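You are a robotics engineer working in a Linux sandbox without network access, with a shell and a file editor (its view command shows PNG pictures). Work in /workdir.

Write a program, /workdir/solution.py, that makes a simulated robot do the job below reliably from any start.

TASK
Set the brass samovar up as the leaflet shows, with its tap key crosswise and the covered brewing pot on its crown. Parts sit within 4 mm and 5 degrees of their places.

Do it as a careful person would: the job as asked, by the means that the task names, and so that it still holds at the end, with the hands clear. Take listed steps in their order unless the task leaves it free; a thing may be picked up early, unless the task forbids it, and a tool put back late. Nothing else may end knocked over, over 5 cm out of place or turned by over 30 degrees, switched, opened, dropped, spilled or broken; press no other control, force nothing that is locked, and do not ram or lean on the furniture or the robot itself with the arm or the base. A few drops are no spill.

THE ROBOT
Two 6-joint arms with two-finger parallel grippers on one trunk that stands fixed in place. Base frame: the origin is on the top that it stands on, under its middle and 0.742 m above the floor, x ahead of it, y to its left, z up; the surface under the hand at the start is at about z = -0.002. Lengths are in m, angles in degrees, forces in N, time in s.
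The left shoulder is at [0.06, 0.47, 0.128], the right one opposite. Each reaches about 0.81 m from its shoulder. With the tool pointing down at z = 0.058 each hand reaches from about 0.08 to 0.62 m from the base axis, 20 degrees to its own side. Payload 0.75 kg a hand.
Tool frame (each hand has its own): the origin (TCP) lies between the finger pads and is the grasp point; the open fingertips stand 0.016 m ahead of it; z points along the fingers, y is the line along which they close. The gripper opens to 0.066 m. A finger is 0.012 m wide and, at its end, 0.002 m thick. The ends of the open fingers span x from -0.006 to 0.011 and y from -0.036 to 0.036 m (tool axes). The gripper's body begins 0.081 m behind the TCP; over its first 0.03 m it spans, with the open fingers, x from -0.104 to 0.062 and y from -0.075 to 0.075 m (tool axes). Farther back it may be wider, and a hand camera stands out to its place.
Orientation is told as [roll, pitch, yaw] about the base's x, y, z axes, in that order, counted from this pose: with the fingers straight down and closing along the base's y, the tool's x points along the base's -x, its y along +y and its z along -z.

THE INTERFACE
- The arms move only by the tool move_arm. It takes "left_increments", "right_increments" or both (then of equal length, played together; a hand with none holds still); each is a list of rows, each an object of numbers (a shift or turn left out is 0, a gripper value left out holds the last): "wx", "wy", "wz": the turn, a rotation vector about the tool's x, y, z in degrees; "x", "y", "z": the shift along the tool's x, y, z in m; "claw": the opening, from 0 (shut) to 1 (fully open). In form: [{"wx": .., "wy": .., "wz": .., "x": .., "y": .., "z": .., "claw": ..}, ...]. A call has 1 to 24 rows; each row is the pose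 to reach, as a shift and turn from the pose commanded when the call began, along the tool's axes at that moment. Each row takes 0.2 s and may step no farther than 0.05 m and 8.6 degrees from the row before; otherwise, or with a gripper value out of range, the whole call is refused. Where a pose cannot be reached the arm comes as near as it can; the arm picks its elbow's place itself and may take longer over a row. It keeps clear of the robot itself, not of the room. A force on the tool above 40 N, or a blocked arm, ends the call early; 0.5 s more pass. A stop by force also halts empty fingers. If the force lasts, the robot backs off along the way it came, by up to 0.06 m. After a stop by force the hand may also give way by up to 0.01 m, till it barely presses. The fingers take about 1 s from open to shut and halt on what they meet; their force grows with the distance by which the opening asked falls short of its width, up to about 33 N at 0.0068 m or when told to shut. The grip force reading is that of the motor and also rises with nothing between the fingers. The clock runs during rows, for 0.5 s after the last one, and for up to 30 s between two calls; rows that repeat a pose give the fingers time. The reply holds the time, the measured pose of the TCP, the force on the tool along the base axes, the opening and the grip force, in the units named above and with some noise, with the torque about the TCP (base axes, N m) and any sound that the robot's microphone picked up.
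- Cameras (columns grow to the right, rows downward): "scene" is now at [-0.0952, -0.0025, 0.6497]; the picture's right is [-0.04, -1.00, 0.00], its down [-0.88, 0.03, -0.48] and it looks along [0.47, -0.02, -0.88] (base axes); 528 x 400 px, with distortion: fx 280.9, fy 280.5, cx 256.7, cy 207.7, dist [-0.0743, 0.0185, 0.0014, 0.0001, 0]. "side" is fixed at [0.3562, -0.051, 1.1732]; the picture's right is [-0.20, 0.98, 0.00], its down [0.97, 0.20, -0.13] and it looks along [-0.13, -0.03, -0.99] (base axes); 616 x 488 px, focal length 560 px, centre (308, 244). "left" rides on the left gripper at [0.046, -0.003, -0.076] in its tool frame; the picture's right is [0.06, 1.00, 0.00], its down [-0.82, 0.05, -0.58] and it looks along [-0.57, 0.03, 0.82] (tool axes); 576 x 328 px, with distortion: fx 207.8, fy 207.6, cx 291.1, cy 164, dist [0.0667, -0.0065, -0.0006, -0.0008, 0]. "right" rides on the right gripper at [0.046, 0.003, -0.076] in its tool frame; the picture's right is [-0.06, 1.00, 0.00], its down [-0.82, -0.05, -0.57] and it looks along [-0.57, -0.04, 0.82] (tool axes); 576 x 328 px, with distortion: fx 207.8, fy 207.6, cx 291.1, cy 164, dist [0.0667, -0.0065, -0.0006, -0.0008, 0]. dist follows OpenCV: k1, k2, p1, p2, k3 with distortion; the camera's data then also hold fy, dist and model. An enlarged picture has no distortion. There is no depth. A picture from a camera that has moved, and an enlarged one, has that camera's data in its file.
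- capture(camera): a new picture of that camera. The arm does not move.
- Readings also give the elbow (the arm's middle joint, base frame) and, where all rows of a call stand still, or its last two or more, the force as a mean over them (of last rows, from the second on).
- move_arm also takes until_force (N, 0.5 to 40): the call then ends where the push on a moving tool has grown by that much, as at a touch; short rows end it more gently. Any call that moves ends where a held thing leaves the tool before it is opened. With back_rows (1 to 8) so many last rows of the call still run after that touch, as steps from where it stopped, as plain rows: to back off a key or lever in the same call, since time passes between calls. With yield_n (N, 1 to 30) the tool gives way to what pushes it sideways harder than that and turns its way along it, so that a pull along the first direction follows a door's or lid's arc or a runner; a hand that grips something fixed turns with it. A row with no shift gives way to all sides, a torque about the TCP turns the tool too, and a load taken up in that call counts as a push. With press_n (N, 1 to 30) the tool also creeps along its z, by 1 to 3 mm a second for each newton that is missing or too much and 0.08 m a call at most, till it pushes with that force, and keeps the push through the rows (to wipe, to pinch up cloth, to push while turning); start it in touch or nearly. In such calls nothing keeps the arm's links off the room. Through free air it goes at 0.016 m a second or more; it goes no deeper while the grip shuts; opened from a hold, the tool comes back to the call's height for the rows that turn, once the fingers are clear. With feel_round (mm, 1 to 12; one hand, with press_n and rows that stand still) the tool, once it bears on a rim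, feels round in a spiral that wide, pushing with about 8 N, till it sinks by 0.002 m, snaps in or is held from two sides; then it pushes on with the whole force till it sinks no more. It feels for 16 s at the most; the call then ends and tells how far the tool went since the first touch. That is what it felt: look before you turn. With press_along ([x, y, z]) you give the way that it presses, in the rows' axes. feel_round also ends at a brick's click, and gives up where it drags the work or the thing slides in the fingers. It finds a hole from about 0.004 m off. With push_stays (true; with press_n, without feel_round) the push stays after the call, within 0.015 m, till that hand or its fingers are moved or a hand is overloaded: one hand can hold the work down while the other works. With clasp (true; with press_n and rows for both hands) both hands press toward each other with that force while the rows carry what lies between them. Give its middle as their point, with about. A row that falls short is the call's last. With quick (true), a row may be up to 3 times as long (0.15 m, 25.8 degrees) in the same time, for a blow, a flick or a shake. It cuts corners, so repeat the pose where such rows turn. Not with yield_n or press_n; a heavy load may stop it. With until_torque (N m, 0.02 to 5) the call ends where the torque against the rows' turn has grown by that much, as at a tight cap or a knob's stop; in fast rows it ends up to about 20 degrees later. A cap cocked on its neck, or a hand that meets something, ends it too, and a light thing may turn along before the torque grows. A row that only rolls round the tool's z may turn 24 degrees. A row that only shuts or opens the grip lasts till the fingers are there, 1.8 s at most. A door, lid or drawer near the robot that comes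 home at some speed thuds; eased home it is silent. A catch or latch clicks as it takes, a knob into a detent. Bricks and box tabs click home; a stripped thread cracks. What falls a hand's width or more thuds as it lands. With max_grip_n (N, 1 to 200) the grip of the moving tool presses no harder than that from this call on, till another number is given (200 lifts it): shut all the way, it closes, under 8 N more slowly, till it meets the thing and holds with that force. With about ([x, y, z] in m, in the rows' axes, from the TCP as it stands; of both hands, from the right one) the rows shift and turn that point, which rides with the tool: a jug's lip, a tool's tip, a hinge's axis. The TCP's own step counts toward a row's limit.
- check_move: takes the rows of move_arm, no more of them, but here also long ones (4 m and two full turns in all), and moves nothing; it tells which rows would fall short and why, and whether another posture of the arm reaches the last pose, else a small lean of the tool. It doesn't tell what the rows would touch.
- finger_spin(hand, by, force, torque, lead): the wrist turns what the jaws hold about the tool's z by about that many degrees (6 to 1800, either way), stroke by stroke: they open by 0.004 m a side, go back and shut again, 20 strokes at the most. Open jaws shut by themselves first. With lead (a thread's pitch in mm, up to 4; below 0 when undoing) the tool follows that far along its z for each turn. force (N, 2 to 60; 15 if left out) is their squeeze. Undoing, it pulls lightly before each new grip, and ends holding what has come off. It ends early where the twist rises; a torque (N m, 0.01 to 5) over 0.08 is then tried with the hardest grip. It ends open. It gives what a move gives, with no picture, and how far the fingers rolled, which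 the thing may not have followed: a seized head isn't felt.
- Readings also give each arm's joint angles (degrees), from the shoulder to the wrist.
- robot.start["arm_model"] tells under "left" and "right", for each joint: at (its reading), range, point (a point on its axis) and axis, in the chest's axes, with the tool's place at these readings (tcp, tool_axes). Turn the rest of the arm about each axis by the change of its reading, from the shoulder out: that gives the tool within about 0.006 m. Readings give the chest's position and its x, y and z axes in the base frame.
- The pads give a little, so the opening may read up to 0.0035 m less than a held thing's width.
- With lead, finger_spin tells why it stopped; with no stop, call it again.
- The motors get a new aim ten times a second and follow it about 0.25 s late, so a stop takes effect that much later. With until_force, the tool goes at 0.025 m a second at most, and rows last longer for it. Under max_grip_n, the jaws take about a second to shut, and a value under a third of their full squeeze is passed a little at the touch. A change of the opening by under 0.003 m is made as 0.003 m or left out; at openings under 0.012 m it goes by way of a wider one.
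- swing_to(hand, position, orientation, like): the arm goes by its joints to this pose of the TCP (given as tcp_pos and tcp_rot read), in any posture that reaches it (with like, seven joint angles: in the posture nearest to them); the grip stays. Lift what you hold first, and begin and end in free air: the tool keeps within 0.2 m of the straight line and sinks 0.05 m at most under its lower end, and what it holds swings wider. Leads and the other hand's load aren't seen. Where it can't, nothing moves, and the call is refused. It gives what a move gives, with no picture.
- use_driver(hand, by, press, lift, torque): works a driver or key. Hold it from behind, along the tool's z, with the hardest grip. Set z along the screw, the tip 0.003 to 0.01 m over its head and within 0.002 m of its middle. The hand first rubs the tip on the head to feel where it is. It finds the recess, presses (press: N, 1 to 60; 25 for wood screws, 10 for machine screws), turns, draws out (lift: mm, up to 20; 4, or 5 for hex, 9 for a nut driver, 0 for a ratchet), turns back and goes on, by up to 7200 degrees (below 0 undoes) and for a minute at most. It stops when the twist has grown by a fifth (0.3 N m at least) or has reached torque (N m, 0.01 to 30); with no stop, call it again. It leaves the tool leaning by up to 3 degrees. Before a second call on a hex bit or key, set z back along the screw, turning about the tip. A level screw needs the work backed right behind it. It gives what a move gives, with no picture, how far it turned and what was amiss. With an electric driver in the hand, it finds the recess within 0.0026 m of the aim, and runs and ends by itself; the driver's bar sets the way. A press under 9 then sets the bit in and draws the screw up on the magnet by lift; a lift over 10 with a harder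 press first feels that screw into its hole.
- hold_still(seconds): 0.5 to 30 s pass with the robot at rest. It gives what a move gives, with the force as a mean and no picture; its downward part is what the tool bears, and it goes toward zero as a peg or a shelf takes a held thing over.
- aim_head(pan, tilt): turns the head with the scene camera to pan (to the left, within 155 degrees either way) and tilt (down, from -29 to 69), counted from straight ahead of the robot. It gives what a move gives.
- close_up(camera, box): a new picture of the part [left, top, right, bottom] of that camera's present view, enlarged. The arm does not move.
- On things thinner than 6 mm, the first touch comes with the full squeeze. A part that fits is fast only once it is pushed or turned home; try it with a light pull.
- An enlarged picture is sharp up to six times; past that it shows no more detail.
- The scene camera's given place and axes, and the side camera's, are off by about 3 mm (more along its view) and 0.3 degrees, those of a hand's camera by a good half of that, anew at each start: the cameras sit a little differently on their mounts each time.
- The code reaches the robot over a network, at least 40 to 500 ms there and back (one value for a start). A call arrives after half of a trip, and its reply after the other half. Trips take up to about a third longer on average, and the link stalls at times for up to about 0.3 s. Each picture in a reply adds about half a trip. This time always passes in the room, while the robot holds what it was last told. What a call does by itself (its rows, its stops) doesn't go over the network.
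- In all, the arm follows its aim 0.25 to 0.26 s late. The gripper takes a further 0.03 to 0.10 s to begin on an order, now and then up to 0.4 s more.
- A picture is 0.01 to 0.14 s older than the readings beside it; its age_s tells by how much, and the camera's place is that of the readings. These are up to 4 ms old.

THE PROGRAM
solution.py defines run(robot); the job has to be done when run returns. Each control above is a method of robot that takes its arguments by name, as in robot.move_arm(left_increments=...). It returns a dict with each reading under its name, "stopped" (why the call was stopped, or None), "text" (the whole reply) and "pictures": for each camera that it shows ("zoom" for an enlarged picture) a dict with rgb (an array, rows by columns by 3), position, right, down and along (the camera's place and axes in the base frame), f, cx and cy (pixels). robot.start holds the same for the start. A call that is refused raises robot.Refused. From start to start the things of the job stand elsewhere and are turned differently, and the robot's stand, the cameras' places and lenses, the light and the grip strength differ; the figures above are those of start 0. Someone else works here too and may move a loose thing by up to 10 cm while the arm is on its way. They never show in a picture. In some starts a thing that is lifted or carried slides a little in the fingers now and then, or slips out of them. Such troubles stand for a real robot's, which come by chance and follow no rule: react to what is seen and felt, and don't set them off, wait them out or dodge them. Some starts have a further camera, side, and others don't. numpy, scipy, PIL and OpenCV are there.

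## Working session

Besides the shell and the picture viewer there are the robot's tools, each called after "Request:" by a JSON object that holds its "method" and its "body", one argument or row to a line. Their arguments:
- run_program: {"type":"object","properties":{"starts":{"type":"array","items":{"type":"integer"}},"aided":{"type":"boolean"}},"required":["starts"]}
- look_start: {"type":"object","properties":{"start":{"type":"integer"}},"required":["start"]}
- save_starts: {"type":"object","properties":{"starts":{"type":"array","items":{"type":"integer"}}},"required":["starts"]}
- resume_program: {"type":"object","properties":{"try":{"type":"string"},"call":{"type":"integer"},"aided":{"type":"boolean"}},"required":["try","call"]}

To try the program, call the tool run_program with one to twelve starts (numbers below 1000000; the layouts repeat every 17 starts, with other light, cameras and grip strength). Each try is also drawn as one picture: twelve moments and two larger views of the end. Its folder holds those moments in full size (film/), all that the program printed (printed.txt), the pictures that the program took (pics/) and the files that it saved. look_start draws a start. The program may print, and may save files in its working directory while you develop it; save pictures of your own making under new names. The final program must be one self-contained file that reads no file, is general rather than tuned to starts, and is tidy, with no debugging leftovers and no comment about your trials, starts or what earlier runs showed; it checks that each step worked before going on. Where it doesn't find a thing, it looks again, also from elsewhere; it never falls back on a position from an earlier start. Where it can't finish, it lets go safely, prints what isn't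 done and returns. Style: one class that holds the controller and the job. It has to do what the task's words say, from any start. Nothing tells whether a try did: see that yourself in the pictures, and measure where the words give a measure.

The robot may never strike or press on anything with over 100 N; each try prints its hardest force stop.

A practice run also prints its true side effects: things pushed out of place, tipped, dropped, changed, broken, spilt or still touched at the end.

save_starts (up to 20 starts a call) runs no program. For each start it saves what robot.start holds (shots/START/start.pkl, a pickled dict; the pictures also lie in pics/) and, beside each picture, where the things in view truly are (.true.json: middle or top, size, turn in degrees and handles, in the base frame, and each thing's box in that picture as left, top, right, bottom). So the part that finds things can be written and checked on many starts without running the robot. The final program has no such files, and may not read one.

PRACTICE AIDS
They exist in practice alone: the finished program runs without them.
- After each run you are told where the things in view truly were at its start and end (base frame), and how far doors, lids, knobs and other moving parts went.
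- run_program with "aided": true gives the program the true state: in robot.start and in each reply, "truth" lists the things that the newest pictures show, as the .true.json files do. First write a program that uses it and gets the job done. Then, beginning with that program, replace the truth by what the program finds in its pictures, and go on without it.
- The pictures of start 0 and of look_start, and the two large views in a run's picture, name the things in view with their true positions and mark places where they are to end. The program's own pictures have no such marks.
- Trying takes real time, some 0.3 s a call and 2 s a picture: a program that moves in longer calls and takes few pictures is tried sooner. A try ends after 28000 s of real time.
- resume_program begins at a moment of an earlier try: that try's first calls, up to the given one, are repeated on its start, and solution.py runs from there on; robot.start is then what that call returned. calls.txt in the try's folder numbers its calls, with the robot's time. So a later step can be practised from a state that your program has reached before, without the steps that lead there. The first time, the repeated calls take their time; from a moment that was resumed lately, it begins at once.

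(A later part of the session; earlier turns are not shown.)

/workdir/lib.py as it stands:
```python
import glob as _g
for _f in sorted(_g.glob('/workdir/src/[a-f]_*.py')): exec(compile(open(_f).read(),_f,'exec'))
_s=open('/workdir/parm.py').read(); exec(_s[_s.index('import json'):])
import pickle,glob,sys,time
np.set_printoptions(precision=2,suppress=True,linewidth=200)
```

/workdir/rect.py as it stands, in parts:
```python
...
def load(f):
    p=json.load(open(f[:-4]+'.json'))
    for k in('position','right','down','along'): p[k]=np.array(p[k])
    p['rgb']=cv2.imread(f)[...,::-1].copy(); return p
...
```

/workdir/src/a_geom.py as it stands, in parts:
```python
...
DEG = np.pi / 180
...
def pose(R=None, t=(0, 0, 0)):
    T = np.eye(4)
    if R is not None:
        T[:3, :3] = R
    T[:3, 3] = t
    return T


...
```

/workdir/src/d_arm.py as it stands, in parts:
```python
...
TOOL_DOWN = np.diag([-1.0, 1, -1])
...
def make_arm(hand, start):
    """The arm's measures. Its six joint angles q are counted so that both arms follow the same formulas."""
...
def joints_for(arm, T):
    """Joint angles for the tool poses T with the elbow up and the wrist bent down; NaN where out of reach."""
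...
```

```bash
cd /workdir && cat > t11.py <<'E'
from lib import *
start,pics,fing,log=pickle.load(open('runs/007_start21/log.pkl','rb'))
arm=make_arm('right',start); pc=pq=None
for p,R,ja,tp,tr,f,c in log[:34]:
    cmd=joints_for(arm,pose(R,p))/DEG; q=joints_for(arm,pose(Rotation.from_euler('xyz',tr,degrees=True).as_matrix()@TOOL_DOWN,tp))/DEG
    if pc is not None: print('dcmd',cmd-pc,'dq',q-pq,'lag',cmd-q)
    pc,pq=cmd,q
E
python3 t11.py
```

```text
dcmd [0. 0. 0. 0. 0. 0.] dq [-0.02  0.17 -0.17 -0.02 -0.09 -0.07] lag [ 0.47 -0.53 -1.03 -0.38 -0.43  0.62]
dcmd [0. 0. 0. 0. 0. 0.] dq [0. 0. 0. 0. 0. 0.] lag [ 0.47 -0.53 -1.03 -0.38 -0.43  0.62]
dcmd [-0.29  0.21 -0.23  0.31  0.02 -0.41] dq [ 0.    0.22 -0.35  0.17  0.03 -0.05] lag [ 0.18 -0.54 -0.91 -0.23 -0.44  0.26]
dcmd [-0.29  0.21 -0.24  0.31  0.02 -0.4 ] dq [ 0.01  0.3  -0.35  0.16 -0.06 -0.04] lag [-0.12 -0.63 -0.8  -0.08 -0.37 -0.1 ]
dcmd [-0.28  0.21 -0.24  0.31  0.02 -0.4 ] dq [-0.15  0.1  -0.03  0.16  0.03 -0.21] lag [-0.26 -0.52 -1.01  0.07 -0.37 -0.3 ]
dcmd [-0.28  0.22 -0.24  0.31  0.02 -0.4 ] dq [-0.29  0.26 -0.41  0.44  0.05 -0.51] lag [-0.25 -0.56 -0.84 -0.07 -0.4  -0.19]
dcmd [-0.28  0.22 -0.24  0.3   0.03 -0.4 ] dq [-0.19  0.09  0.01  0.2  -0.1  -0.26] lag [-0.34 -0.43 -1.1   0.04 -0.27 -0.32]
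dcmd [ 0.28 -0.22  0.24 -0.3  -0.03  0.4 ] dq [ 0.04  0.01 -0.01 -0.21  0.    0.11] lag [-0.1  -0.65 -0.85 -0.05 -0.3  -0.04]
dcmd [ 0.28 -0.22  0.24 -0.31 -0.02  0.4 ] dq [ 0.01  0.   -0.   -0.19  0.    0.08] lag [ 0.17 -0.87 -0.6  -0.17 -0.32  0.29]
dcmd [ 0.28 -0.21  0.24 -0.31 -0.02  0.4 ] dq [ 0.14  0.01 -0.03 -0.35  0.02  0.47] lag [ 0.32 -1.1  -0.33 -0.12 -0.37  0.22]
dcmd [ 0.29 -0.21  0.24 -0.31 -0.02  0.4 ] dq [ 0.3  -0.    0.21 -0.34 -0.    0.37] lag [ 0.31 -1.31 -0.3  -0.09 -0.38  0.25]
dcmd [ 0.29 -0.21  0.23 -0.31 -0.02  0.41] dq [ 0.16 -0.14  0.1  -0.17 -0.05  0.23] lag [ 0.44 -1.38 -0.17 -0.23 -0.35  0.43]
dcmd [ 0.29 -0.21  0.23 -0.32 -0.01  0.41] dq [ 0.37 -0.16  0.15 -0.38  0.12  0.51] lag [ 0.36 -1.43 -0.09 -0.17 -0.48  0.33]
dcmd [ 0.29 -0.21  0.23 -0.32 -0.01  0.41] dq [ 0.17 -0.08  0.07 -0.18  0.01  0.24] lag [ 0.48 -1.55  0.07 -0.3  -0.51  0.49]
dcmd [ 0.29 -0.21  0.22 -0.32 -0.01  0.42] dq [ 0.27 -0.27  0.23 -0.24  0.05  0.42] lag [ 0.5  -1.49  0.06 -0.38 -0.57  0.49]
dcmd [-0.44  0.31 -0.34  0.48  0.01 -0.62] dq [ 0.09 -0.06  0.11  0.21 -0.16 -0.02] lag [-0.03 -1.12 -0.39 -0.11 -0.39 -0.11]
dcmd [ 0.19  0.32 -0.35 -0.2   0.04  0.27] dq [-0.04 -0.    0.   -0.07  0.   -0.18] lag [ 0.2  -0.8  -0.74 -0.25 -0.35  0.34]
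dcmd [ 0.19  0.32 -0.35 -0.2   0.04  0.26] dq [ 0.07  0.1  -0.19 -0.32  0.1   0.34] lag [ 0.32 -0.58 -0.91 -0.14 -0.41  0.26]
dcmd [ 0.19  0.32 -0.36 -0.2   0.04  0.26] dq [ 0.22  0.16 -0.46 -0.23  0.11  0.3 ] lag [ 0.28 -0.42 -0.8  -0.1  -0.48  0.22]
dcmd [ 0.18  0.32 -0.36 -0.2   0.05  0.26] dq [ 0.1   0.21 -0.1  -0.1  -0.01  0.14] lag [ 0.37 -0.31 -1.07 -0.2  -0.42  0.34]
dcmd [ 0.18  0.32 -0.36 -0.19  0.05  0.25] dq [ 0.16  0.35 -0.49 -0.17  0.06  0.22] lag [ 0.39 -0.33 -0.94 -0.23 -0.43  0.37]
dcmd [-0.18 -0.32  0.36  0.19 -0.05 -0.25] dq [0. 0. 0. 0. 0. 0.] lag [ 0.21 -0.65 -0.57 -0.03 -0.48  0.12]
dcmd [-0.18 -0.32  0.36  0.2  -0.05 -0.26] dq [ 0.07  0.03 -0.02  0.13 -0.02  0.09] lag [-0.05 -1.01 -0.19  0.03 -0.5  -0.23]
dcmd [-0.19 -0.32  0.36  0.2  -0.04 -0.26] dq [-0.05  0.04  0.05  0.31  0.1  -0.31] lag [-0.19 -1.36  0.11 -0.08 -0.65 -0.18]
dcmd [-0.19 -0.32  0.35  0.2  -0.04 -0.26] dq [-0.16 -0.18  0.34  0.28 -0.07 -0.36] lag [-0.21 -1.51  0.13 -0.15 -0.61 -0.07]
dcmd [-0.19 -0.32  0.35  0.2  -0.04 -0.27] dq [-0.2  -0.42  0.53  0.11 -0.02 -0.14] lag [-0.2  -1.41 -0.06 -0.05 -0.63 -0.2 ]
dcmd [-0.19 -0.32  0.35  0.21 -0.04 -0.27] dq [-0.13 -0.18  0.26  0.13 -0.08 -0.17] lag [-0.27 -1.54  0.03  0.03 -0.58 -0.3 ]
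dcmd [-0.19 -0.32  0.34  0.21 -0.03 -0.27] dq [-0.21 -0.38  0.25  0.21  0.03 -0.29] lag [-0.26 -1.48  0.12  0.02 -0.65 -0.28]
dcmd [-0.2  -0.32  0.34  0.21 -0.03 -0.28] dq [-0.24 -0.32  0.44  0.22 -0.02 -0.38] lag [-0.21 -1.47  0.03  0.02 -0.65 -0.18]
dcmd [ 0.29  0.47 -0.51 -0.32  0.05  0.41] dq [-0.02 -0.02  0.04 -0.02 -0.02 -0.07] lag [ 0.1  -0.98 -0.53 -0.28 -0.58  0.3 ]
dcmd [ 0.    0.03 -0.42  0.01  0.39 -0.02] dq [ 0.01 -0.02  0.03 -0.18  0.09  0.07] lag [ 0.09 -0.92 -0.98 -0.08 -0.29  0.21]
dcmd [ 0.    0.04 -0.42  0.01  0.39 -0.02] dq [-0.03  0.   -0.11  0.04  0.21 -0.05] lag [ 0.12 -0.89 -1.3  -0.11 -0.11  0.25]
dcmd [ 0.    0.04 -0.43  0.01  0.39 -0.02] dq [-0.01 -0.   -0.71  0.05  0.5   0.01] lag [ 0.13 -0.85 -1.02 -0.15 -0.23  0.22]
```

```bash
cd /workdir && ls && wc -l src/*.py && cat src/a_geom.py src/b_shapes.py
```

```text
P.pkl
cal.pkl
dev_base.py
devlib.py
exp1.py
exp2.py
exp3.py
exp4.py
exp5.py
lib.py
mont.py
parm.py
pics
rect.py
refine.py
runs
shots
solution.py
src
start0
t1.py
t10.py
t11.py
t2.py
t3.py
t4.py
t5.py
t6.py
t7.py
t8.py
t9.py
tmp
  222 src/a_geom.py
   66 src/b_shapes.py
  182 src/c_vision.py
   98 src/d_arm.py
   60 src/e_task.py
  343 src/f_job.py
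  971 total
from functools import lru_cache
from itertools import product
from types import SimpleNamespace

import cv2
import numpy as np
from scipy.spatial import ConvexHull
from scipy.spatial.transform import Rotation

MM = 1e-3
DEG = np.pi / 180
X, Y, Z = np.eye(3)


# ---------------------------------------------------------------- poses

def unit(v):
    v = np.asarray(v, float)
    return v / (np.linalg.norm(v, axis=-1, keepdims=True) + 1e-12)


def turn(vector):
    return cv2.Rodrigues(np.asarray(vector, float).reshape(3))[0]


def turn_of(R):
    return Rotation.from_matrix(R[:3, :3]).as_rotvec()


def pose(R=None, t=(0, 0, 0)):
    T = np.eye(4)
    if R is not None:
        T[:3, :3] = R
    T[:3, 3] = t
    return T


def inverse(T):
    return pose(T[:3, :3].T, -T[:3, :3].T @ T[:3, 3])


def carry(T, points):
    return np.asarray(points, float) @ T[:3, :3].T + T[:3, 3]


def nudged(T, step):
    """T shifted by step[:3] and turned about its own origin by step[3:6], along the outer axes."""
    return pose(turn(step[3:6]) @ T[:3, :3], T[:3, 3] + step[:3])


def gap(A, B):
    """The step that takes B to A."""
    return np.r_[A[:3, 3] - B[:3, 3], turn_of(A[:3, :3] @ B[:3, :3].T)]


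def swing(a, b):
    """The least turn that takes direction a to direction b."""
    a, b = unit(a), unit(b)
    axis = np.cross(a, b)
    if np.linalg.norm(axis) < 1e-9:
        axis = np.cross(a, X if abs(a[0]) < 0.9 else Y)
    return turn(unit(axis) * angle(a, b))


def angle(a, b):
    return float(np.arccos(np.clip(unit(a) @ unit(b), -1, 1)))


def heading(v):
    return float(np.arctan2(v[1], v[0]))


def wrap(a, period=2 * np.pi):
    return (a + period / 2) % period - period / 2


# ---------------------------------------------------------------- shapes

BRASS, WHITE, BLUE, BLACK, OTHER = range(5)


def lathe(profile, rings, colour, at=(0, 0, 0), axis=Z, step=2.0):
    """A turned piece. profile is [(r, z)] in mm, running up its outside; rings are the corners that show as lines."""
    F, at = swing(Z, axis), np.asarray(at, float)
    colours = colour if isinstance(colour, list) else [colour] * (len(profile) - 1)
    piece = SimpleNamespace(cones=[], blocks=[], edges=[], skin=[])
    for (r0, z0), (r1, z1), c in zip(profile, profile[1:], colours):
        z1 = z1 if abs(z1 - z0) > 0.02 else z0 + 0.02
        piece.cones.append(np.r_[at, F.ravel(), r0, z0, r1, z1, step])
        n = int(np.pi * (r0 + r1) * np.hypot(r1 - r0, z1 - z0) / (2.5 * step) ** 2) + 1
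        k = np.arange(n)
        u, a = 0.15 + 0.7 * (k + 0.5) / n, k * 2.39996
        out = np.c_[np.cos(a), np.sin(a), 0 * a]
        points = out * (r0 + u * (r1 - r0))[:, None] + np.outer(z0 + u * (z1 - z0), Z)
        normals = unit(out * (z1 - z0) - Z * (r1 - r0))
        piece.skin.append(np.c_[points @ F.T + at, normals @ F.T, np.full(n, c)])
    for ring in rings:
        r, z = profile[ring] if isinstance(ring, int) else ring
        a = np.linspace(0, 2 * np.pi, max(12, 4 * round(np.pi * round(r) / step / 2)), endpoint=False)
        points = np.c_[r * np.cos(a), r * np.sin(a), z + 0 * a]
        piece.edges.append(np.c_[points @ F.T + at, np.c_[-np.sin(a), np.cos(a), 0 * a] @ F.T])
    return piece


def rod(a, b, r, colour, rings=(), r_end=None, step=2.0):
    a, b = np.asarray(a, float), np.asarray(b, float)
    h = np.linalg.norm(b - a)
    return lathe([(0, 0), (r, 0), (r_end or r, h), (0, h)], rings, colour, a, b - a, step)


def wire(*corners, step=2.0):
    """Lines from corner to corner."""
    piece = SimpleNamespace(cones=[], blocks=[], edges=[], skin=[])
    for a, b in zip(np.array(corners[:-1], float), np.array(corners[1:], float)):
        count = max(2, round(np.linalg.norm(b - a) / step))
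        piece.edges.append(np.c_[a + np.outer((np.arange(count) + 0.5) / count, b - a), np.tile(unit(b - a), (count, 1))])
    return piece


def block(points, colour=BLACK, step=25.0):
    """The convex hull of the points."""
    points = np.asarray(points, float)
    hull = ConvexHull(points)
    skin = [np.c_[points, np.zeros((len(points), 3)), np.full(len(points), OTHER)]]
    for (a, b, c), plane in zip(points[hull.simplices], hull.equations):
        k = np.arange(round(np.linalg.norm(np.cross(b - a, c - a)) / 2 / step ** 2))
        u, v = np.sqrt((k + 0.5) / max(len(k), 1)), (k * 0.618 + 0.3) % 1
        skin.append(np.c_[a + np.outer(u, b - a) + np.outer(u * v, c - b), np.tile([*plane[:3], colour], (len(k), 1))])
    return SimpleNamespace(cones=[], blocks=[np.unique(hull.equations.round(4), axis=0)], edges=[], skin=skin)


def box(xs, ys, zs):
    return block(list(product(xs, ys, zs)))


def plate(corners, half, colour, holes=(), step=2.0):
    """A convex plate. corners lie in its middle plane, and half leads from there to one face."""
    corners, half = np.asarray(corners, float), np.asarray(half, float)
    piece = block([*(corners + half), *(corners - half)], colour, 2.5 * step)
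    for face in (half, -half):
        piece.edges += wire(*(corners + face), corners[0] + face, step=step).edges
        for centre, r in holes:
            piece.edges += lathe([(r, 0)], [0], colour, centre + face, half, step).edges
    for corner in corners:
        piece.edges += wire(corner - half, corner + half, step=step).edges
    return piece


def shape(*pieces):
    """Joins pieces. Lengths stay in mm at the nominal size."""
    def joined(field, width):
        rows = [np.atleast_2d(row) for piece in pieces for row in getattr(piece, field)]
        return np.vstack(rows) if rows else np.zeros((0, width))

    cones, skin = joined("cones", 17), joined("skin", 7)
    r0, z0, r1, z1, step = cones[:, 12:].T
    counts = np.where(abs(z1 - z0) > 0.5, np.maximum(1, np.round(np.hypot(r1 - r0, z1 - z0) / step)), 0).astype(int)
    hull = np.vstack([joined("edges", 6)[:, :3], skin[:, :3]])
    middle = (hull.min(0) + hull.max(0)) / 2
    return SimpleNamespace(
        at=cones[:, :3], axes=cones[:, 3:12].reshape(-1, 3, 3), r0=r0, z0=z0, dr=r1 - r0, dz=z1 - z0,
        flank=np.repeat(np.arange(len(cones)), counts),
        flank_u=np.concatenate([(np.arange(n) + 0.5) / max(n, 1) for n in counts] + [[]]),
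        blocks=[b for piece in pieces for b in piece.blocks], edges=joined("edges", 6), skin=skin, hull=hull,
        middle=middle, radius=np.linalg.norm(hull - middle, axis=1).max())


def hidden(form, points, eye, margin=0.8):
    """Which points the shape hides from the eye; all in the shape's own frame."""
    rays = eye - points
    length = np.linalg.norm(rays, axis=1)
    rays = rays / length[:, None]
    out = np.zeros(len(points), bool)
    if not (np.linalg.norm(np.cross(form.middle - eye, rays), axis=1) < form.radius).any():
        return out
    if len(form.at):
        axes = form.axes.transpose(1, 2, 0).reshape(3, -1)
        o = (points @ axes).reshape(len(points), 3, -1) - np.einsum("ni,nij->jn", form.at, form.axes)
        d = (rays @ axes).reshape(len(points), 3, -1)
        slope = form.dr / form.dz
        r, rd = form.r0 + slope * (o[:, 2] - form.z0), slope * d[:, 2]
        a = d[:, 0] ** 2 + d[:, 1] ** 2 - rd ** 2 + 1e-12
        b = o[:, 0] * d[:, 0] + o[:, 1] * d[:, 1] - r * rd
        square = b * b - a * (o[:, 0] ** 2 + o[:, 1] ** 2 - r * r)
        root = np.sqrt(np.maximum(square, 0))
        for t in ((-b - root) / a, (-b + root) / a):
            u = (o[:, 2] + t * d[:, 2] - form.z0) / form.dz
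            out |= ((square > 0) & (t > margin) & (t < length[:, None]) & (u >= 0) & (u <= 1)).any(1)
    for planes in form.blocks:
        if (planes[:, :3] @ eye + planes[:, 3]).max() > 2:
            speed = rays @ planes[:, :3].T + 1e-12
            t = -(points @ planes[:, :3].T + planes[:, 3]) / speed
            enter = np.maximum(np.where(speed < 0, t, -np.inf).max(1), margin / 4)
            out |= enter < np.minimum(np.where(speed > 0, t, np.inf).min(1), length)
    return out


def outline(form, eye):
    """Points and directions of the shape's lines as seen from the eye, and where to test whether they show."""
    i, u = form.flank, form.flank_u
    e = np.einsum("ni,nij->nj", eye - form.at[i], form.axes[i])
    cos = (form.r0[i] + form.dr[i] / form.dz[i] * (e[:, 2] - form.z0[i])) / (np.hypot(e[:, 0], e[:, 1]) + 1e-9)
    keep = np.tile((abs(cos) < 0.97) & (form.dz[i] > 0), 2)
    half = np.arccos(np.clip(cos, -1, 1))
    a = (np.tile(np.arctan2(e[:, 1], e[:, 0]), 2) + np.r_[half, -half])[keep]
    i, u = np.tile(i, 2)[keep], np.tile(u, 2)[keep]
    out = form.axes[i, :, 0] * np.cos(a)[:, None] + form.axes[i, :, 1] * np.sin(a)[:, None]
    up, dr, dz = form.axes[i, :, 2], form.dr[i, None], form.dz[i, None]
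    points = form.at[i] + out * (form.r0[i, None] + u[:, None] * dr) + up * (form.z0[i, None] + u[:, None] * dz)
    return (np.vstack([form.edges[:, :3], points]), np.vstack([form.edges[:, 3:], unit(out * dr + up * dz)]),
            np.vstack([form.edges[:, :3], points + 0.1 * unit(out * dz - up * dr)]))


def distance(form, T, points, far=0.1):
    """How near the blocks of a full-size shape come to the points, up to far."""
    local = (points - T[:3, 3]) @ T[:3, :3] / MM
    local = local[((local - form.middle) ** 2).sum(1) < (form.radius + far / MM) ** 2].T
    return min((planes[:, :3] @ local + planes[:, 3:]).max(0).min(initial=far / MM) for planes in form.blocks) * MM


def corners_of(form, T, size=1.0):
    return carry(T, form.hull * size * MM)


def make_shapes():
    """The things at their nominal size. The samovar's tap points along -y, and the pot's spout along x."""
    both = (1, -1)
    body = [
        lathe([(0, 13), (43, 13), (31, 21), (31, 43), (59, 63), (73, 99.6), (75, 129.6), (67, 166.5), (66, 167),
               (66, 180), (62.8, 180), (62.8, 166), (70, 128), (52, 67), (0, 67)], [5, 6, 7, 9, 10], BRASS, step=4),
        lathe([(21.3, 67), (21.3, 223), (19.8, 226.2), (18.5, 226.2), (18.5, 67)], [2, 3], OTHER, step=2.5),
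        lathe([(0, 46), (4, 46), (5, 58), (10.4, 66), (10.4, 90), (6.8, 90), (6.8, 67), (0, 67)], [4, 5], BRASS,
              at=(0, -108, 0), step=1.5),
        rod((0, -60, 78), (0, -95, 78), 5.8, BRASS, step=3),
        plate([(-51.3, -51.3, 10.5), (51.3, -51.3, 10.5), (51.3, 51.3, 10.5), (-51.3, 51.3, 10.5)], (0, 0, 2.5), BRASS, step=6),
        *[rod((100 * s, -28.8, 152), (100 * s, 28.8, 152), 6.6, BLACK, (1, 2), step=2.5) for s in both],
        *[rod((66 * s, 25 * t, 142), (88 * s, 25 * t, 142), 2.8, BRASS, step=6) for s in both for t in both]]
    key = [
        lathe([(0, 0), (4, 0), (5.4, 3), (5.4, 22), (8.95, 22), (8.95, 25), (5, 28), (0, 28)], [1, 4, 5], BRASS, step=1.2),
        plate([(-5.2, 0, 28), (5.2, 0, 28), (15, 0, 36), (15, 0, 48), (0, 0, 58), (-15, 0, 48), (-15, 0, 36)],
              (0, -2.5, 0), BRASS, [((7, 0, 41), 3.9), ((-7, 0, 41), 3.9), ((0, 0, 50), 2.9)], step=1.5)]
    lid = [
        lathe([(57, 7), (57, 0), (60, 0), (60, 7), (67.9, 7), (67.9, 10), (26.45, 20), (26.45, 35), (22.45, 35),
               (22.45, 17), (57, 7)], [2, 4, 5, 6, 7, 8, 9], BRASS, step=3),
        *[lathe([(5, 13), (7.75, 21), (7.75, 32.5), (4.5, 37), (0, 37)], [0, 3], BLACK, at=(50 * s, 0, 0)) for s in both]]
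    crown = [lathe([(22.4, 0), (25.8, 0), (25.8, 22), (29, 29), (29, 42), (26, 42), (26, 29), (22.4, 22), (22.4, 0)],
                   [0, 1, 3, 4, 5, 6, 7], BRASS)]
    spout = [((40, 0, 23.6), 7.2), ((55.5, 0, 31.6), 5.7), ((59.8, 0, 50), 4.7), ((70, 0, 60), 3.9)]
    handle = [(-38, 0, 47.6), (-56.6, 0, 51.4), (-65.1, 0, 46.7), (-66.6, 0, 34.5), (-58.7, 0, 24.5), (-40, 0, 21.2)]
    pot = [
        lathe([(0, 0), (22.8, 0), (22.8, 5.3), (34, 12), (41.5, 27), (40, 41.8), (24.5, 55), (24.5, 61), (24.5, 64.8),
               (24.5, 66), (20.8, 66), (20.8, 55), (37, 40), (30, 12), (0, 8)], [1, 4, 5, 6, 7, 8, 9, 10, 11],
              [WHITE] * 4 + [BLUE, WHITE, WHITE, BLUE, WHITE, WHITE] + [OTHER] * 4, step=2.5),
        *[rod(a, b, r, WHITE, (2,) if b == spout[-1][0] else (), r_end) for (a, r), (b, r_end) in zip(spout, spout[1:])],
        *[rod(a, b, 3.9, WHITE) for a, b in zip(handle, handle[1:])]]
    cover = [lathe([(0, 0), (17.5, 0), (20, 3.4), (20, 7), (25.45, 7), (25.45, 10), (6, 15), (7.3, 18.5), (7.3, 27),
                    (4, 30), (0, 30)], [1, 4, 5, 6, 8, 9], [WHITE] * 6 + [BLUE] * 4, step=1.5)]
    leaflet = [plate([(-210, 0, 1), (210, 0, 1), (210, 170, 264), (-210, 170, 264)], (0, -0.8, 0.5), WHITE, step=6)]
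    fingers = [line for s in both for line in (
        wire((8, 33.2 * s, 15.7), (-1.3, 32.9 * s, 14.7), (-24, 39.3 * s, -43.4), step=1.5),
        wire((8.3, 34.6 * s, 15.1), (18.5, 49.9 * s, -28.5), step=1.5))]
    upper_arm = [box((-20, 20), (-20, 20), (120, 270)), box((-22, 80), (-42, 42), (265, 325))]
    forearm = [box((-18, 18), (-18, 18), (0, 160)), box((-24, 24), (-32, 32), (150, 305))]
    stand = [rod((0, 0, 0), (0, 0, 105), 52, BLACK, step=6), rod((0, 0, 105), (-190, 0, 560), 19, BLACK, step=6),
             box((-190, -80), (-65, 65), (600, 710))]
    for y in (470, -470):
        stand += [rod((60, y, 0), (60, y, 150), 68, BLACK, step=6), box((-140, 160), (y - 100, y + 100), (0, 12)),
                  box((-130, 0), (y - 50, y + 50), (12, 65))]
    return {name: shape(*pieces) for name, pieces in dict(
        samovar=body, key=key, lid=lid, crown=crown, pot=pot, cover=cover, leaflet=leaflet, fingers=fingers,
        upper_arm=upper_arm, forearm=forearm, stand=stand).items()}


@lru_cache(None)
def hand_shape(opening):
    """The hand in its tool frame, open by so many mm."""
    finger = np.array([(8, 0, 15.7), (-1.3, 0, 14.7), (8, 2.5, 15.7), (-1.3, 2.5, 14.7), (22, 6.1, -40), (22, 23, -40),
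                       (-27.5, 7.5, -53), (-27.5, 25, -53), (-20, 8.7, -64), (-20, 25, -64), (22, 8.7, -64), (22, 25, -64)])
    pieces = [box((-37, 29), (-75, 75), (-106, -76)), box((38, 60), (-12, 12), (-95, -72)),
              box((-117, -40), (-22, 22), (-139, -92)), box((-40, 35), (-35, 35), (-230, -100))]
    for s in (1, -1):
        span = s * (opening / 2 + np.array([6, 27]))
        pieces += [block((finger + (0, opening / 2, 0)) * (1, s, 1)), box((18, 30), span, (-64, -40)),
                   box((-20, 18), span - s * np.array([10, 0]), (-80, -64))]
    return shape(*pieces)


SHAPES = make_shapes()
```

```bash
cd /workdir && cat src/c_vision.py src/d_arm.py
```

```text
# ---------------------------------------------------------------- pictures

def lens(picture):
    """The camera that took the picture, as an ideal pinhole; T is its pose."""
    u, _, vt = np.linalg.svd(np.c_[picture["right"], picture["down"], picture["along"]])
    dist = picture.get("dist")
    return SimpleNamespace(
        T=pose(u @ vt, picture["position"]), f=np.array([picture["f"], picture.get("fy") or picture["f"]]),
        c=np.array([picture["cx"], picture["cy"]]) - 0.5, size=np.array(picture["rgb"].shape[1::-1]),
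        dist=np.zeros(5) if dist is None else np.asarray(dist, float), screens=[], cast=0.0)


def make_view(picture):
    view = lens(picture)
    K = np.array([[view.f[0], 0, view.c[0]], [0, view.f[1], view.c[1]], [0, 0, 1]])
    maps = cv2.initUndistortRectifyMap(K, view.dist, None, K, tuple(view.size), cv2.CV_32FC1)
    view.rgb = cv2.remap(np.ascontiguousarray(picture["rgb"]), *maps, cv2.INTER_CUBIC, borderMode=cv2.BORDER_REPLICATE)
    view.log, view.maps = np.log(cv2.GaussianBlur(view.rgb.astype(np.float32), (0, 0), 0.8) + 20), {}
    return view


def project(view, points):
    p = carry(inverse(view.T), points)
    return p[..., :2] / np.maximum(p[..., 2:], 1e-4) * view.f + view.c


def inside(view, pixels, margin=2):
    return ((pixels >= margin) & (pixels <= view.size - 1 - margin)).all(-1)


def box_around(view, points):
    """The box of the camera's raw picture that holds the points, no smaller than it can enlarge sharply."""
    p = (project(view, points) - view.c) / view.f
    square = np.minimum((p * p).sum(1, keepdims=True), 2.5)
    pixels = np.clip(p * (1 + view.dist[0] * square + view.dist[1] * square ** 2) * view.f + view.c, 0, view.size)
    half = view.size * np.clip((np.ptp(pixels, axis=0) / view.size).max() * 1.1, 1 / 6, 1) / 2
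    middle = np.clip((pixels.min(0) + pixels.max(0)) / 2, half, view.size - half)
    return [int(round(v)) for v in (*(middle - half), *(middle + half))]


def unscreened(view, points, screens):
    """The indices of the points that are in the view and behind none of the screens, each a (shape, pose, size)."""
    keep = np.flatnonzero(inside(view, project(view, points)))
    for form, T, size in screens:
        local = carry(inverse(T), np.vstack([points[keep], view.T[:3, 3]])) / (size * MM)
        keep = keep[~hidden(form, local[:-1], local[-1])]
    return keep


def showing(view, form, T, size, probes, most):
    """The indices of those probes on the shape that can be seen, taken from no more than most of them."""
    some = np.unique(np.linspace(0, len(probes) - 1, min(most, len(probes))).astype(int))
    screens = [(form, T, size)] + [screen for screen in view.screens if screen[0] is not form]
    return some[unscreened(view, carry(T, probes[some] * size * MM), screens)]


def shown_lines(view, form, T, size, most=1200):
    """The shape's lines that show in the view: their points in space, pixels and unit normals in the picture."""
    points, tangents, probes = outline(form, carry(inverse(T), view.T[:3, 3]) / (size * MM))
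    keep = showing(view, form, T, size, probes, most)
    world, tangents = carry(T, points[keep] * size * MM), tangents[keep] @ T[:3, :3].T
    keep = abs((tangents * unit(world - view.T[:3, 3])).sum(1)) < 0.94
    world, tangents = world[keep], tangents[keep]
    pixels = project(view, world)
    along = unit(project(view, world + 1e-4 * tangents) - pixels)
    return world, pixels, np.c_[-along[:, 1], along[:, 0]]


def shown_skin(view, form, T, size, most=300):
    """The pixels of the shape's surface in the view, and the colour that each should have."""
    skin = form.skin[form.skin[:, 6] != OTHER]
    facing = unit(carry(inverse(T), view.T[:3, 3]) / (size * MM) - skin[:, :3])
    skin = skin[(facing * skin[:, 3:6]).sum(1) > 0.3]
    skin = skin[showing(view, form, T, size, skin[:, :3] + 0.3 * skin[:, 3:6], most)]
    return project(view, carry(T, skin[:, :3] * size * MM)), skin[:, 6].astype(int)


def find_edges(view, pixels, normals, reach):
    """For each line point, the signed distance to the likeliest edge of its direction, and that edge's clearness."""
    n = int(np.ceil(reach)) + 2
    steps = np.arange(-n, n + 1, dtype=np.float32)
    along = np.c_[normals[:, 1], -normals[:, 0]]
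    strips = []
    for side in (-2, -1, 0, 1, 2):
        at = (pixels + side * along)[:, None] + steps[:, None] * normals[:, None]
        strips.append(cv2.remap(view.log, at.astype(np.float32), None, cv2.INTER_LINEAR, borderMode=cv2.BORDER_REPLICATE))
    strip = sum(strips) / 5
    across = np.linalg.norm(strip[:, 2:] - strip[:, :-2], axis=2) / 2
    lengthwise = np.linalg.norm(strips[4] + strips[3] - strips[1] - strips[0], axis=2)[:, 1:-1] / 6
    before, here, after = across[:, :-2], across[:, 1:-1], across[:, 2:]
    peak = (here >= before) & (here > after) & (lengthwise[:, 1:-1] < 0.45 * here)
    offset = steps[2:-2] + 0.5 * (before - after) / np.minimum(before + after - 2 * here, -1e-9) * peak
    clear = peak * here ** 2 / (here ** 2 + 0.03 ** 2)
    best = (clear * np.exp(-2 * (offset / reach) ** 2)).argmax(1)
    rows = np.arange(len(pixels))
    return offset[rows, best], clear[rows, best]


def fit(view, form, T, size, covariance, reach=8):
    """Fits the shape's lines to the view's edges; covariance is that of the shift, turn and size to begin with.

    The result holds the pose and size, what the picture alone tells of them (information, and its pull away
    from them), and match: the share of the lines that lie on an edge.
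    """
    found = SimpleNamespace(T=T, size=size, match=0.0, lines=0)
    stiffness, step = np.linalg.inv(covariance), np.zeros(7)
    for r in [*np.repeat(np.geomspace(reach, 2, 5), 2), 2, 2]:
        found.T, found.size = nudged(found.T, step), found.size + step[6]
        world, pixels, normals = shown_lines(view, form, found.T, found.size)
        if len(world) < 20:
            return SimpleNamespace(T=T, size=size, match=0.0, lines=0)
        offset, clear = find_edges(view, pixels, normals, r)
        p, lever = carry(inverse(view.T), world), world - found.T[:3, 3]
        n = normals * view.f / p[:, 2:]
        slope = np.c_[n, -(n * p[:, :2]).sum(1) / p[:, 2]] @ view.T[:3, :3].T
        J = np.c_[slope, np.cross(lever, slope), (slope * lever).sum(1) / found.size]
        variance = 0.5 ** 2 + (0.2 * MM * view.f[0] / p[:, 2]) ** 2
        weight = clear / (1 + (offset / (0.4 * r)) ** 2) ** 2 / variance * min(0.25, 40 / len(world))
        found.information, found.pull = J.T @ (J * weight[:, None]), J.T @ (offset * weight)
        step = np.linalg.solve(found.information + stiffness, found.pull + stiffness @ np.r_[gap(T, found.T), size - found.size])
    found.match, found.lines = float((np.minimum(2 * clear, 1) * np.exp(-(offset / 1.6) ** 4)).mean()), len(world)
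    return found


def warmth(log):
    return log[..., 0] - log[..., 2]


def likeness_maps(view, level):
    """How well each pixel of the view, halved level / 2 times, suits an edge in eight directions and four colours."""
    if level not in view.maps:
        rgb = cv2.resize(view.rgb, None, fx=2 ** (-level / 2), fy=2 ** (-level / 2), interpolation=cv2.INTER_AREA)
        log = np.log(cv2.GaussianBlur(rgb.astype(np.float32), (0, 0), 0.6) + 20)
        gx, gy = (cv2.Sobel(log, cv2.CV_32F, *order, scale=0.125) for order in ((1, 0), (0, 1)))
        xx, yy, xy = (gx * gx).sum(2), (gy * gy).sum(2), (gx * gy).sum(2)
        energy, twice = np.hypot(xx - yy, 2 * xy), np.arctan2(2 * xy, xx - yy)
        clear = energy / (energy + 0.03 ** 2 + 0.3 * cv2.dilate(energy, np.ones((3, 3))))
        maps = []
        for k in range(8):
            fits = cv2.GaussianBlur(clear * np.exp(4 * (np.cos(twice - k * np.pi / 4) - 1)), (0, 0), 0.7)
            fits = (fits + cv2.dilate(fits, np.ones((3, 3)))) / 2
            maps.append(fits - 0.5 * cv2.blur(fits, (15, 15)))
        warm, light = warmth(log) - view.cast, log.mean(2) - np.percentile(log.mean(2), 60)
        colours = [(warm - 0.25) / 0.4, np.minimum((0.4 - abs(warm)) / 0.2, (light + 0.5) / 0.6),
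                   (-0.05 - warm) / 0.3, np.minimum(-light / 0.6, (0.6 - warm) / 0.3)]
        view.maps[level] = np.float32(maps + [np.clip(colour, 0, 1) for colour in colours])
    return view.maps[level]


def slide(maps, layers, pixels, reach):
    """The mean of maps[layer] over the pixels, for each shift of all of them by up to reach."""
    total = np.zeros((2 * reach + 1, 2 * reach + 1), np.float32)
    for layer, (x, y) in zip(layers.tolist(), (np.round(pixels).astype(int) - reach).tolist()):
        x0, y0 = max(x, 0), max(y, 0)
        part = maps[layer, y0:max(y + 2 * reach + 1, 0), x0:max(x + 2 * reach + 1, 0)]
        total[y0 - y:y0 - y + part.shape[0], x0 - x:x0 - x + part.shape[1]] += part
    return total / max(len(pixels), 1)


def best_shift(view, form, T, size, within, radius=50):
    """Slides the shape's lines and colours over the view, reduced till the shape's radius is that many pixels.

    Gives the best score and the pose that goes with that shift.
    """
    depth = carry(inverse(view.T) @ T, form.middle * size * MM)[2]
    _, pixels, normals = shown_lines(view, form, T, size, most=300)
    if depth < 0.03 or len(pixels) < 15:
        return 0.0, T
    level = int(np.clip(round(2 * np.log2(form.radius * size * MM * view.f[0] / depth / radius)), 0, 8))
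    maps, k = likeness_maps(view, level), 2 ** (-level / 2)
    reach = int(np.clip(within * k * view.f[0] / depth, 2, 120))
    layers = np.round(np.arctan2(normals[:, 1], normals[:, 0]) * 8 / np.pi).astype(int) % 8
    scores = slide(maps, layers, (pixels + 0.5) * k - 0.5, reach).clip(0)
    pixels, colours = shown_skin(view, form, T, size, most=150)
    tints = [slide(maps, 8 + colours[colours == c], (pixels[colours == c] + 0.5) * k - 0.5, reach)
             for c in range(OTHER) if (colours == c).sum() >= 3]
    scores *= 0.2 + 0.8 * np.mean(tints, axis=0) if tints else 0.5
    row, column = np.unravel_index(scores.argmax(), scores.shape)
    shift = view.T[:3, :2] @ ((np.array([column, row]) - reach) / (k * view.f)) * depth
    return float(scores.max()), nudged(T, np.r_[shift, 0, 0, 0])


# ---------------------------------------------------------------- arms

TOOL_DOWN = np.diag([-1.0, 1, -1])
FRICTION = np.array([0.3, 0.5, 0.5, 0.22, 0.22, 0.3]) * DEG
SOFTNESS = np.array([0, 1.35, 1.35, 7, 7, 0]) * DEG


def about(axis, angles):
    """Turns about the y (1) or z (2) axis for an array of angles."""
    i, j = (2, 0) if axis == 1 else (0, 1)
    R = np.zeros(np.shape(angles) + (3, 3))
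    R[..., axis, axis] = 1
    R[..., i, i] = R[..., j, j] = np.cos(angles)
    R[..., j, i] = np.sin(angles)
    R[..., i, j] = -np.sin(angles)
    return R


def make_arm(hand, start):
    """The arm's measures. Its six joint angles q are counted so that both arms follow the same formulas."""
    model, moving = start["arm_model"][hand], [0, 1, 3, 4, 5, 6]
    points = np.array(model["point"])
    sign = np.sign(model["axis"][0][2]) ** np.array([1, 0, 0, 1, 0, 1])
    limits = np.sort(np.array(model["range"])[moving] * sign[:, None], axis=1)
    upper = about(2, -model["at"][0] * sign[0] * DEG) @ (points[3] - points[1])
    return SimpleNamespace(
        low=np.maximum(limits[:, 0] + 8, [-150, -55, 28, -140, 14, -170]) * DEG,
        high=np.minimum(limits[:, 1] - 5, [150, 90, 150, 140, 130, 170]) * DEG, slack=np.zeros(6),
        shoulder=points[1] + np.round(start["chest position"], 3), upper=np.linalg.norm(upper),
        crook=np.arctan2(upper[0], upper[2]) - model["at"][1] * DEG, fore=np.linalg.norm(points[5] - points[3]),
        tool=np.linalg.norm(model["tcp"] - points[5]))


def links(arm, q):
    """The poses of the upper arm, the forearm and the tool for joint angles q (one row or many)."""
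    q = np.asarray(q, float)
    upper, fore, tool = np.tile(np.eye(4), (3,) + q.shape[:-1] + (1, 1))
    upper[..., :3, :3], upper[..., :3, 3] = about(2, q[..., 0]) @ about(1, q[..., 1]), arm.shoulder
    fore[..., :3, :3] = upper[..., :3, :3] @ about(1, q[..., 2])
    fore[..., :3, 3] = arm.shoulder + arm.upper * upper[..., :3, :3] @ about(1, arm.crook)[:, 2]
    tool[..., :3, :3] = fore[..., :3, :3] @ about(2, q[..., 3]) @ about(1, q[..., 4]) @ about(2, q[..., 5])
    tool[..., :3, 3] = fore[..., :3, 3] + arm.fore * fore[..., :3, 2] + arm.tool * tool[..., :3, 2]
    return upper, fore, tool


def tool_pose(arm, q):
    return links(arm, q)[2]


def joints_for(arm, T):
    """Joint angles for the tool poses T with the elbow up and the wrist bent down; NaN where out of reach."""
    v = T[..., :3, 3] - arm.tool * T[..., :3, 2] - arm.shoulder
    out, length = np.hypot(v[..., 0], v[..., 1]), np.linalg.norm(v, axis=-1)
    with np.errstate(invalid="ignore"):
        at_shoulder = np.arccos((arm.upper ** 2 + length ** 2 - arm.fore ** 2) / (2 * arm.upper * length))
        at_wrist = np.arccos((arm.fore ** 2 + length ** 2 - arm.upper ** 2) / (2 * arm.fore * length))
    waist, lean = np.arctan2(v[..., 1], v[..., 0]), np.arctan2(out, v[..., 2])
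    shoulder, fore = lean - at_shoulder - arm.crook, lean + at_wrist
    W = np.swapaxes(about(2, waist) @ about(1, fore), -1, -2) @ T[..., :3, :3]
    return np.stack([waist, shoulder, fore - shoulder, np.arctan2(W[..., 1, 2], W[..., 0, 2]),
                     np.arccos(np.clip(W[..., 2, 2], -1, 1)), np.arctan2(W[..., 2, 1], -W[..., 2, 0])], axis=-1)


def lag(arm, q, slack):
    """How far the command must lead the joints: they sag under the arm's weight and trail by their friction."""
    _, fore, tool = links(arm, q + 1e-3 * np.eye(7, 6))
    energy = 0.8 * fore[:, 2, 3] + 1.3 * tool[:, 2, 3] - 0.92 * arm.tool * tool[:, 2, 2]
    return SOFTNESS * (energy[:6] - energy[6]) / 1e-3 + FRICTION * slack


def strain(arm, q):
    """A cost that grows as the joints near their limits, and is infinite beyond them."""
    room = np.nan_to_num(np.minimum(q - arm.low, arm.high - q), nan=-1.0)
    cost = (np.maximum(1 - room / (np.array([20, 15, 20, 70, 20, 20]) * DEG), 0) ** 2).sum(-1)
    return np.where((room > 0).all(-1), 2 * cost, np.inf)


def between(arm, a, b, length, turn_by):
    """Joint angles from a on to b, in steps that move the tool by no more than that length and that turn."""
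    poses = tool_pose(arm, np.linspace(a, b, 9))
    steps = np.array([gap(A, B) for A, B in zip(poses[1:], poses)])
    count = 8 * max(np.linalg.norm(steps[:, :3], axis=1).max() / length, np.linalg.norm(steps[:, 3:], axis=1).max() / turn_by)
    return np.linspace(a, b, int(count) + 2)[1:]


def raised(T, height):
    return pose(None, height * Z) @ T


def backed(T, length):
    return T @ pose(None, -length * Z)


def tilted(facing, tilt):
    """The tool's turn with the fingers tilted from straight down towards that heading."""
    return about(2, facing) @ about(1, -np.asarray(tilt)) @ TOOL_DOWN
```

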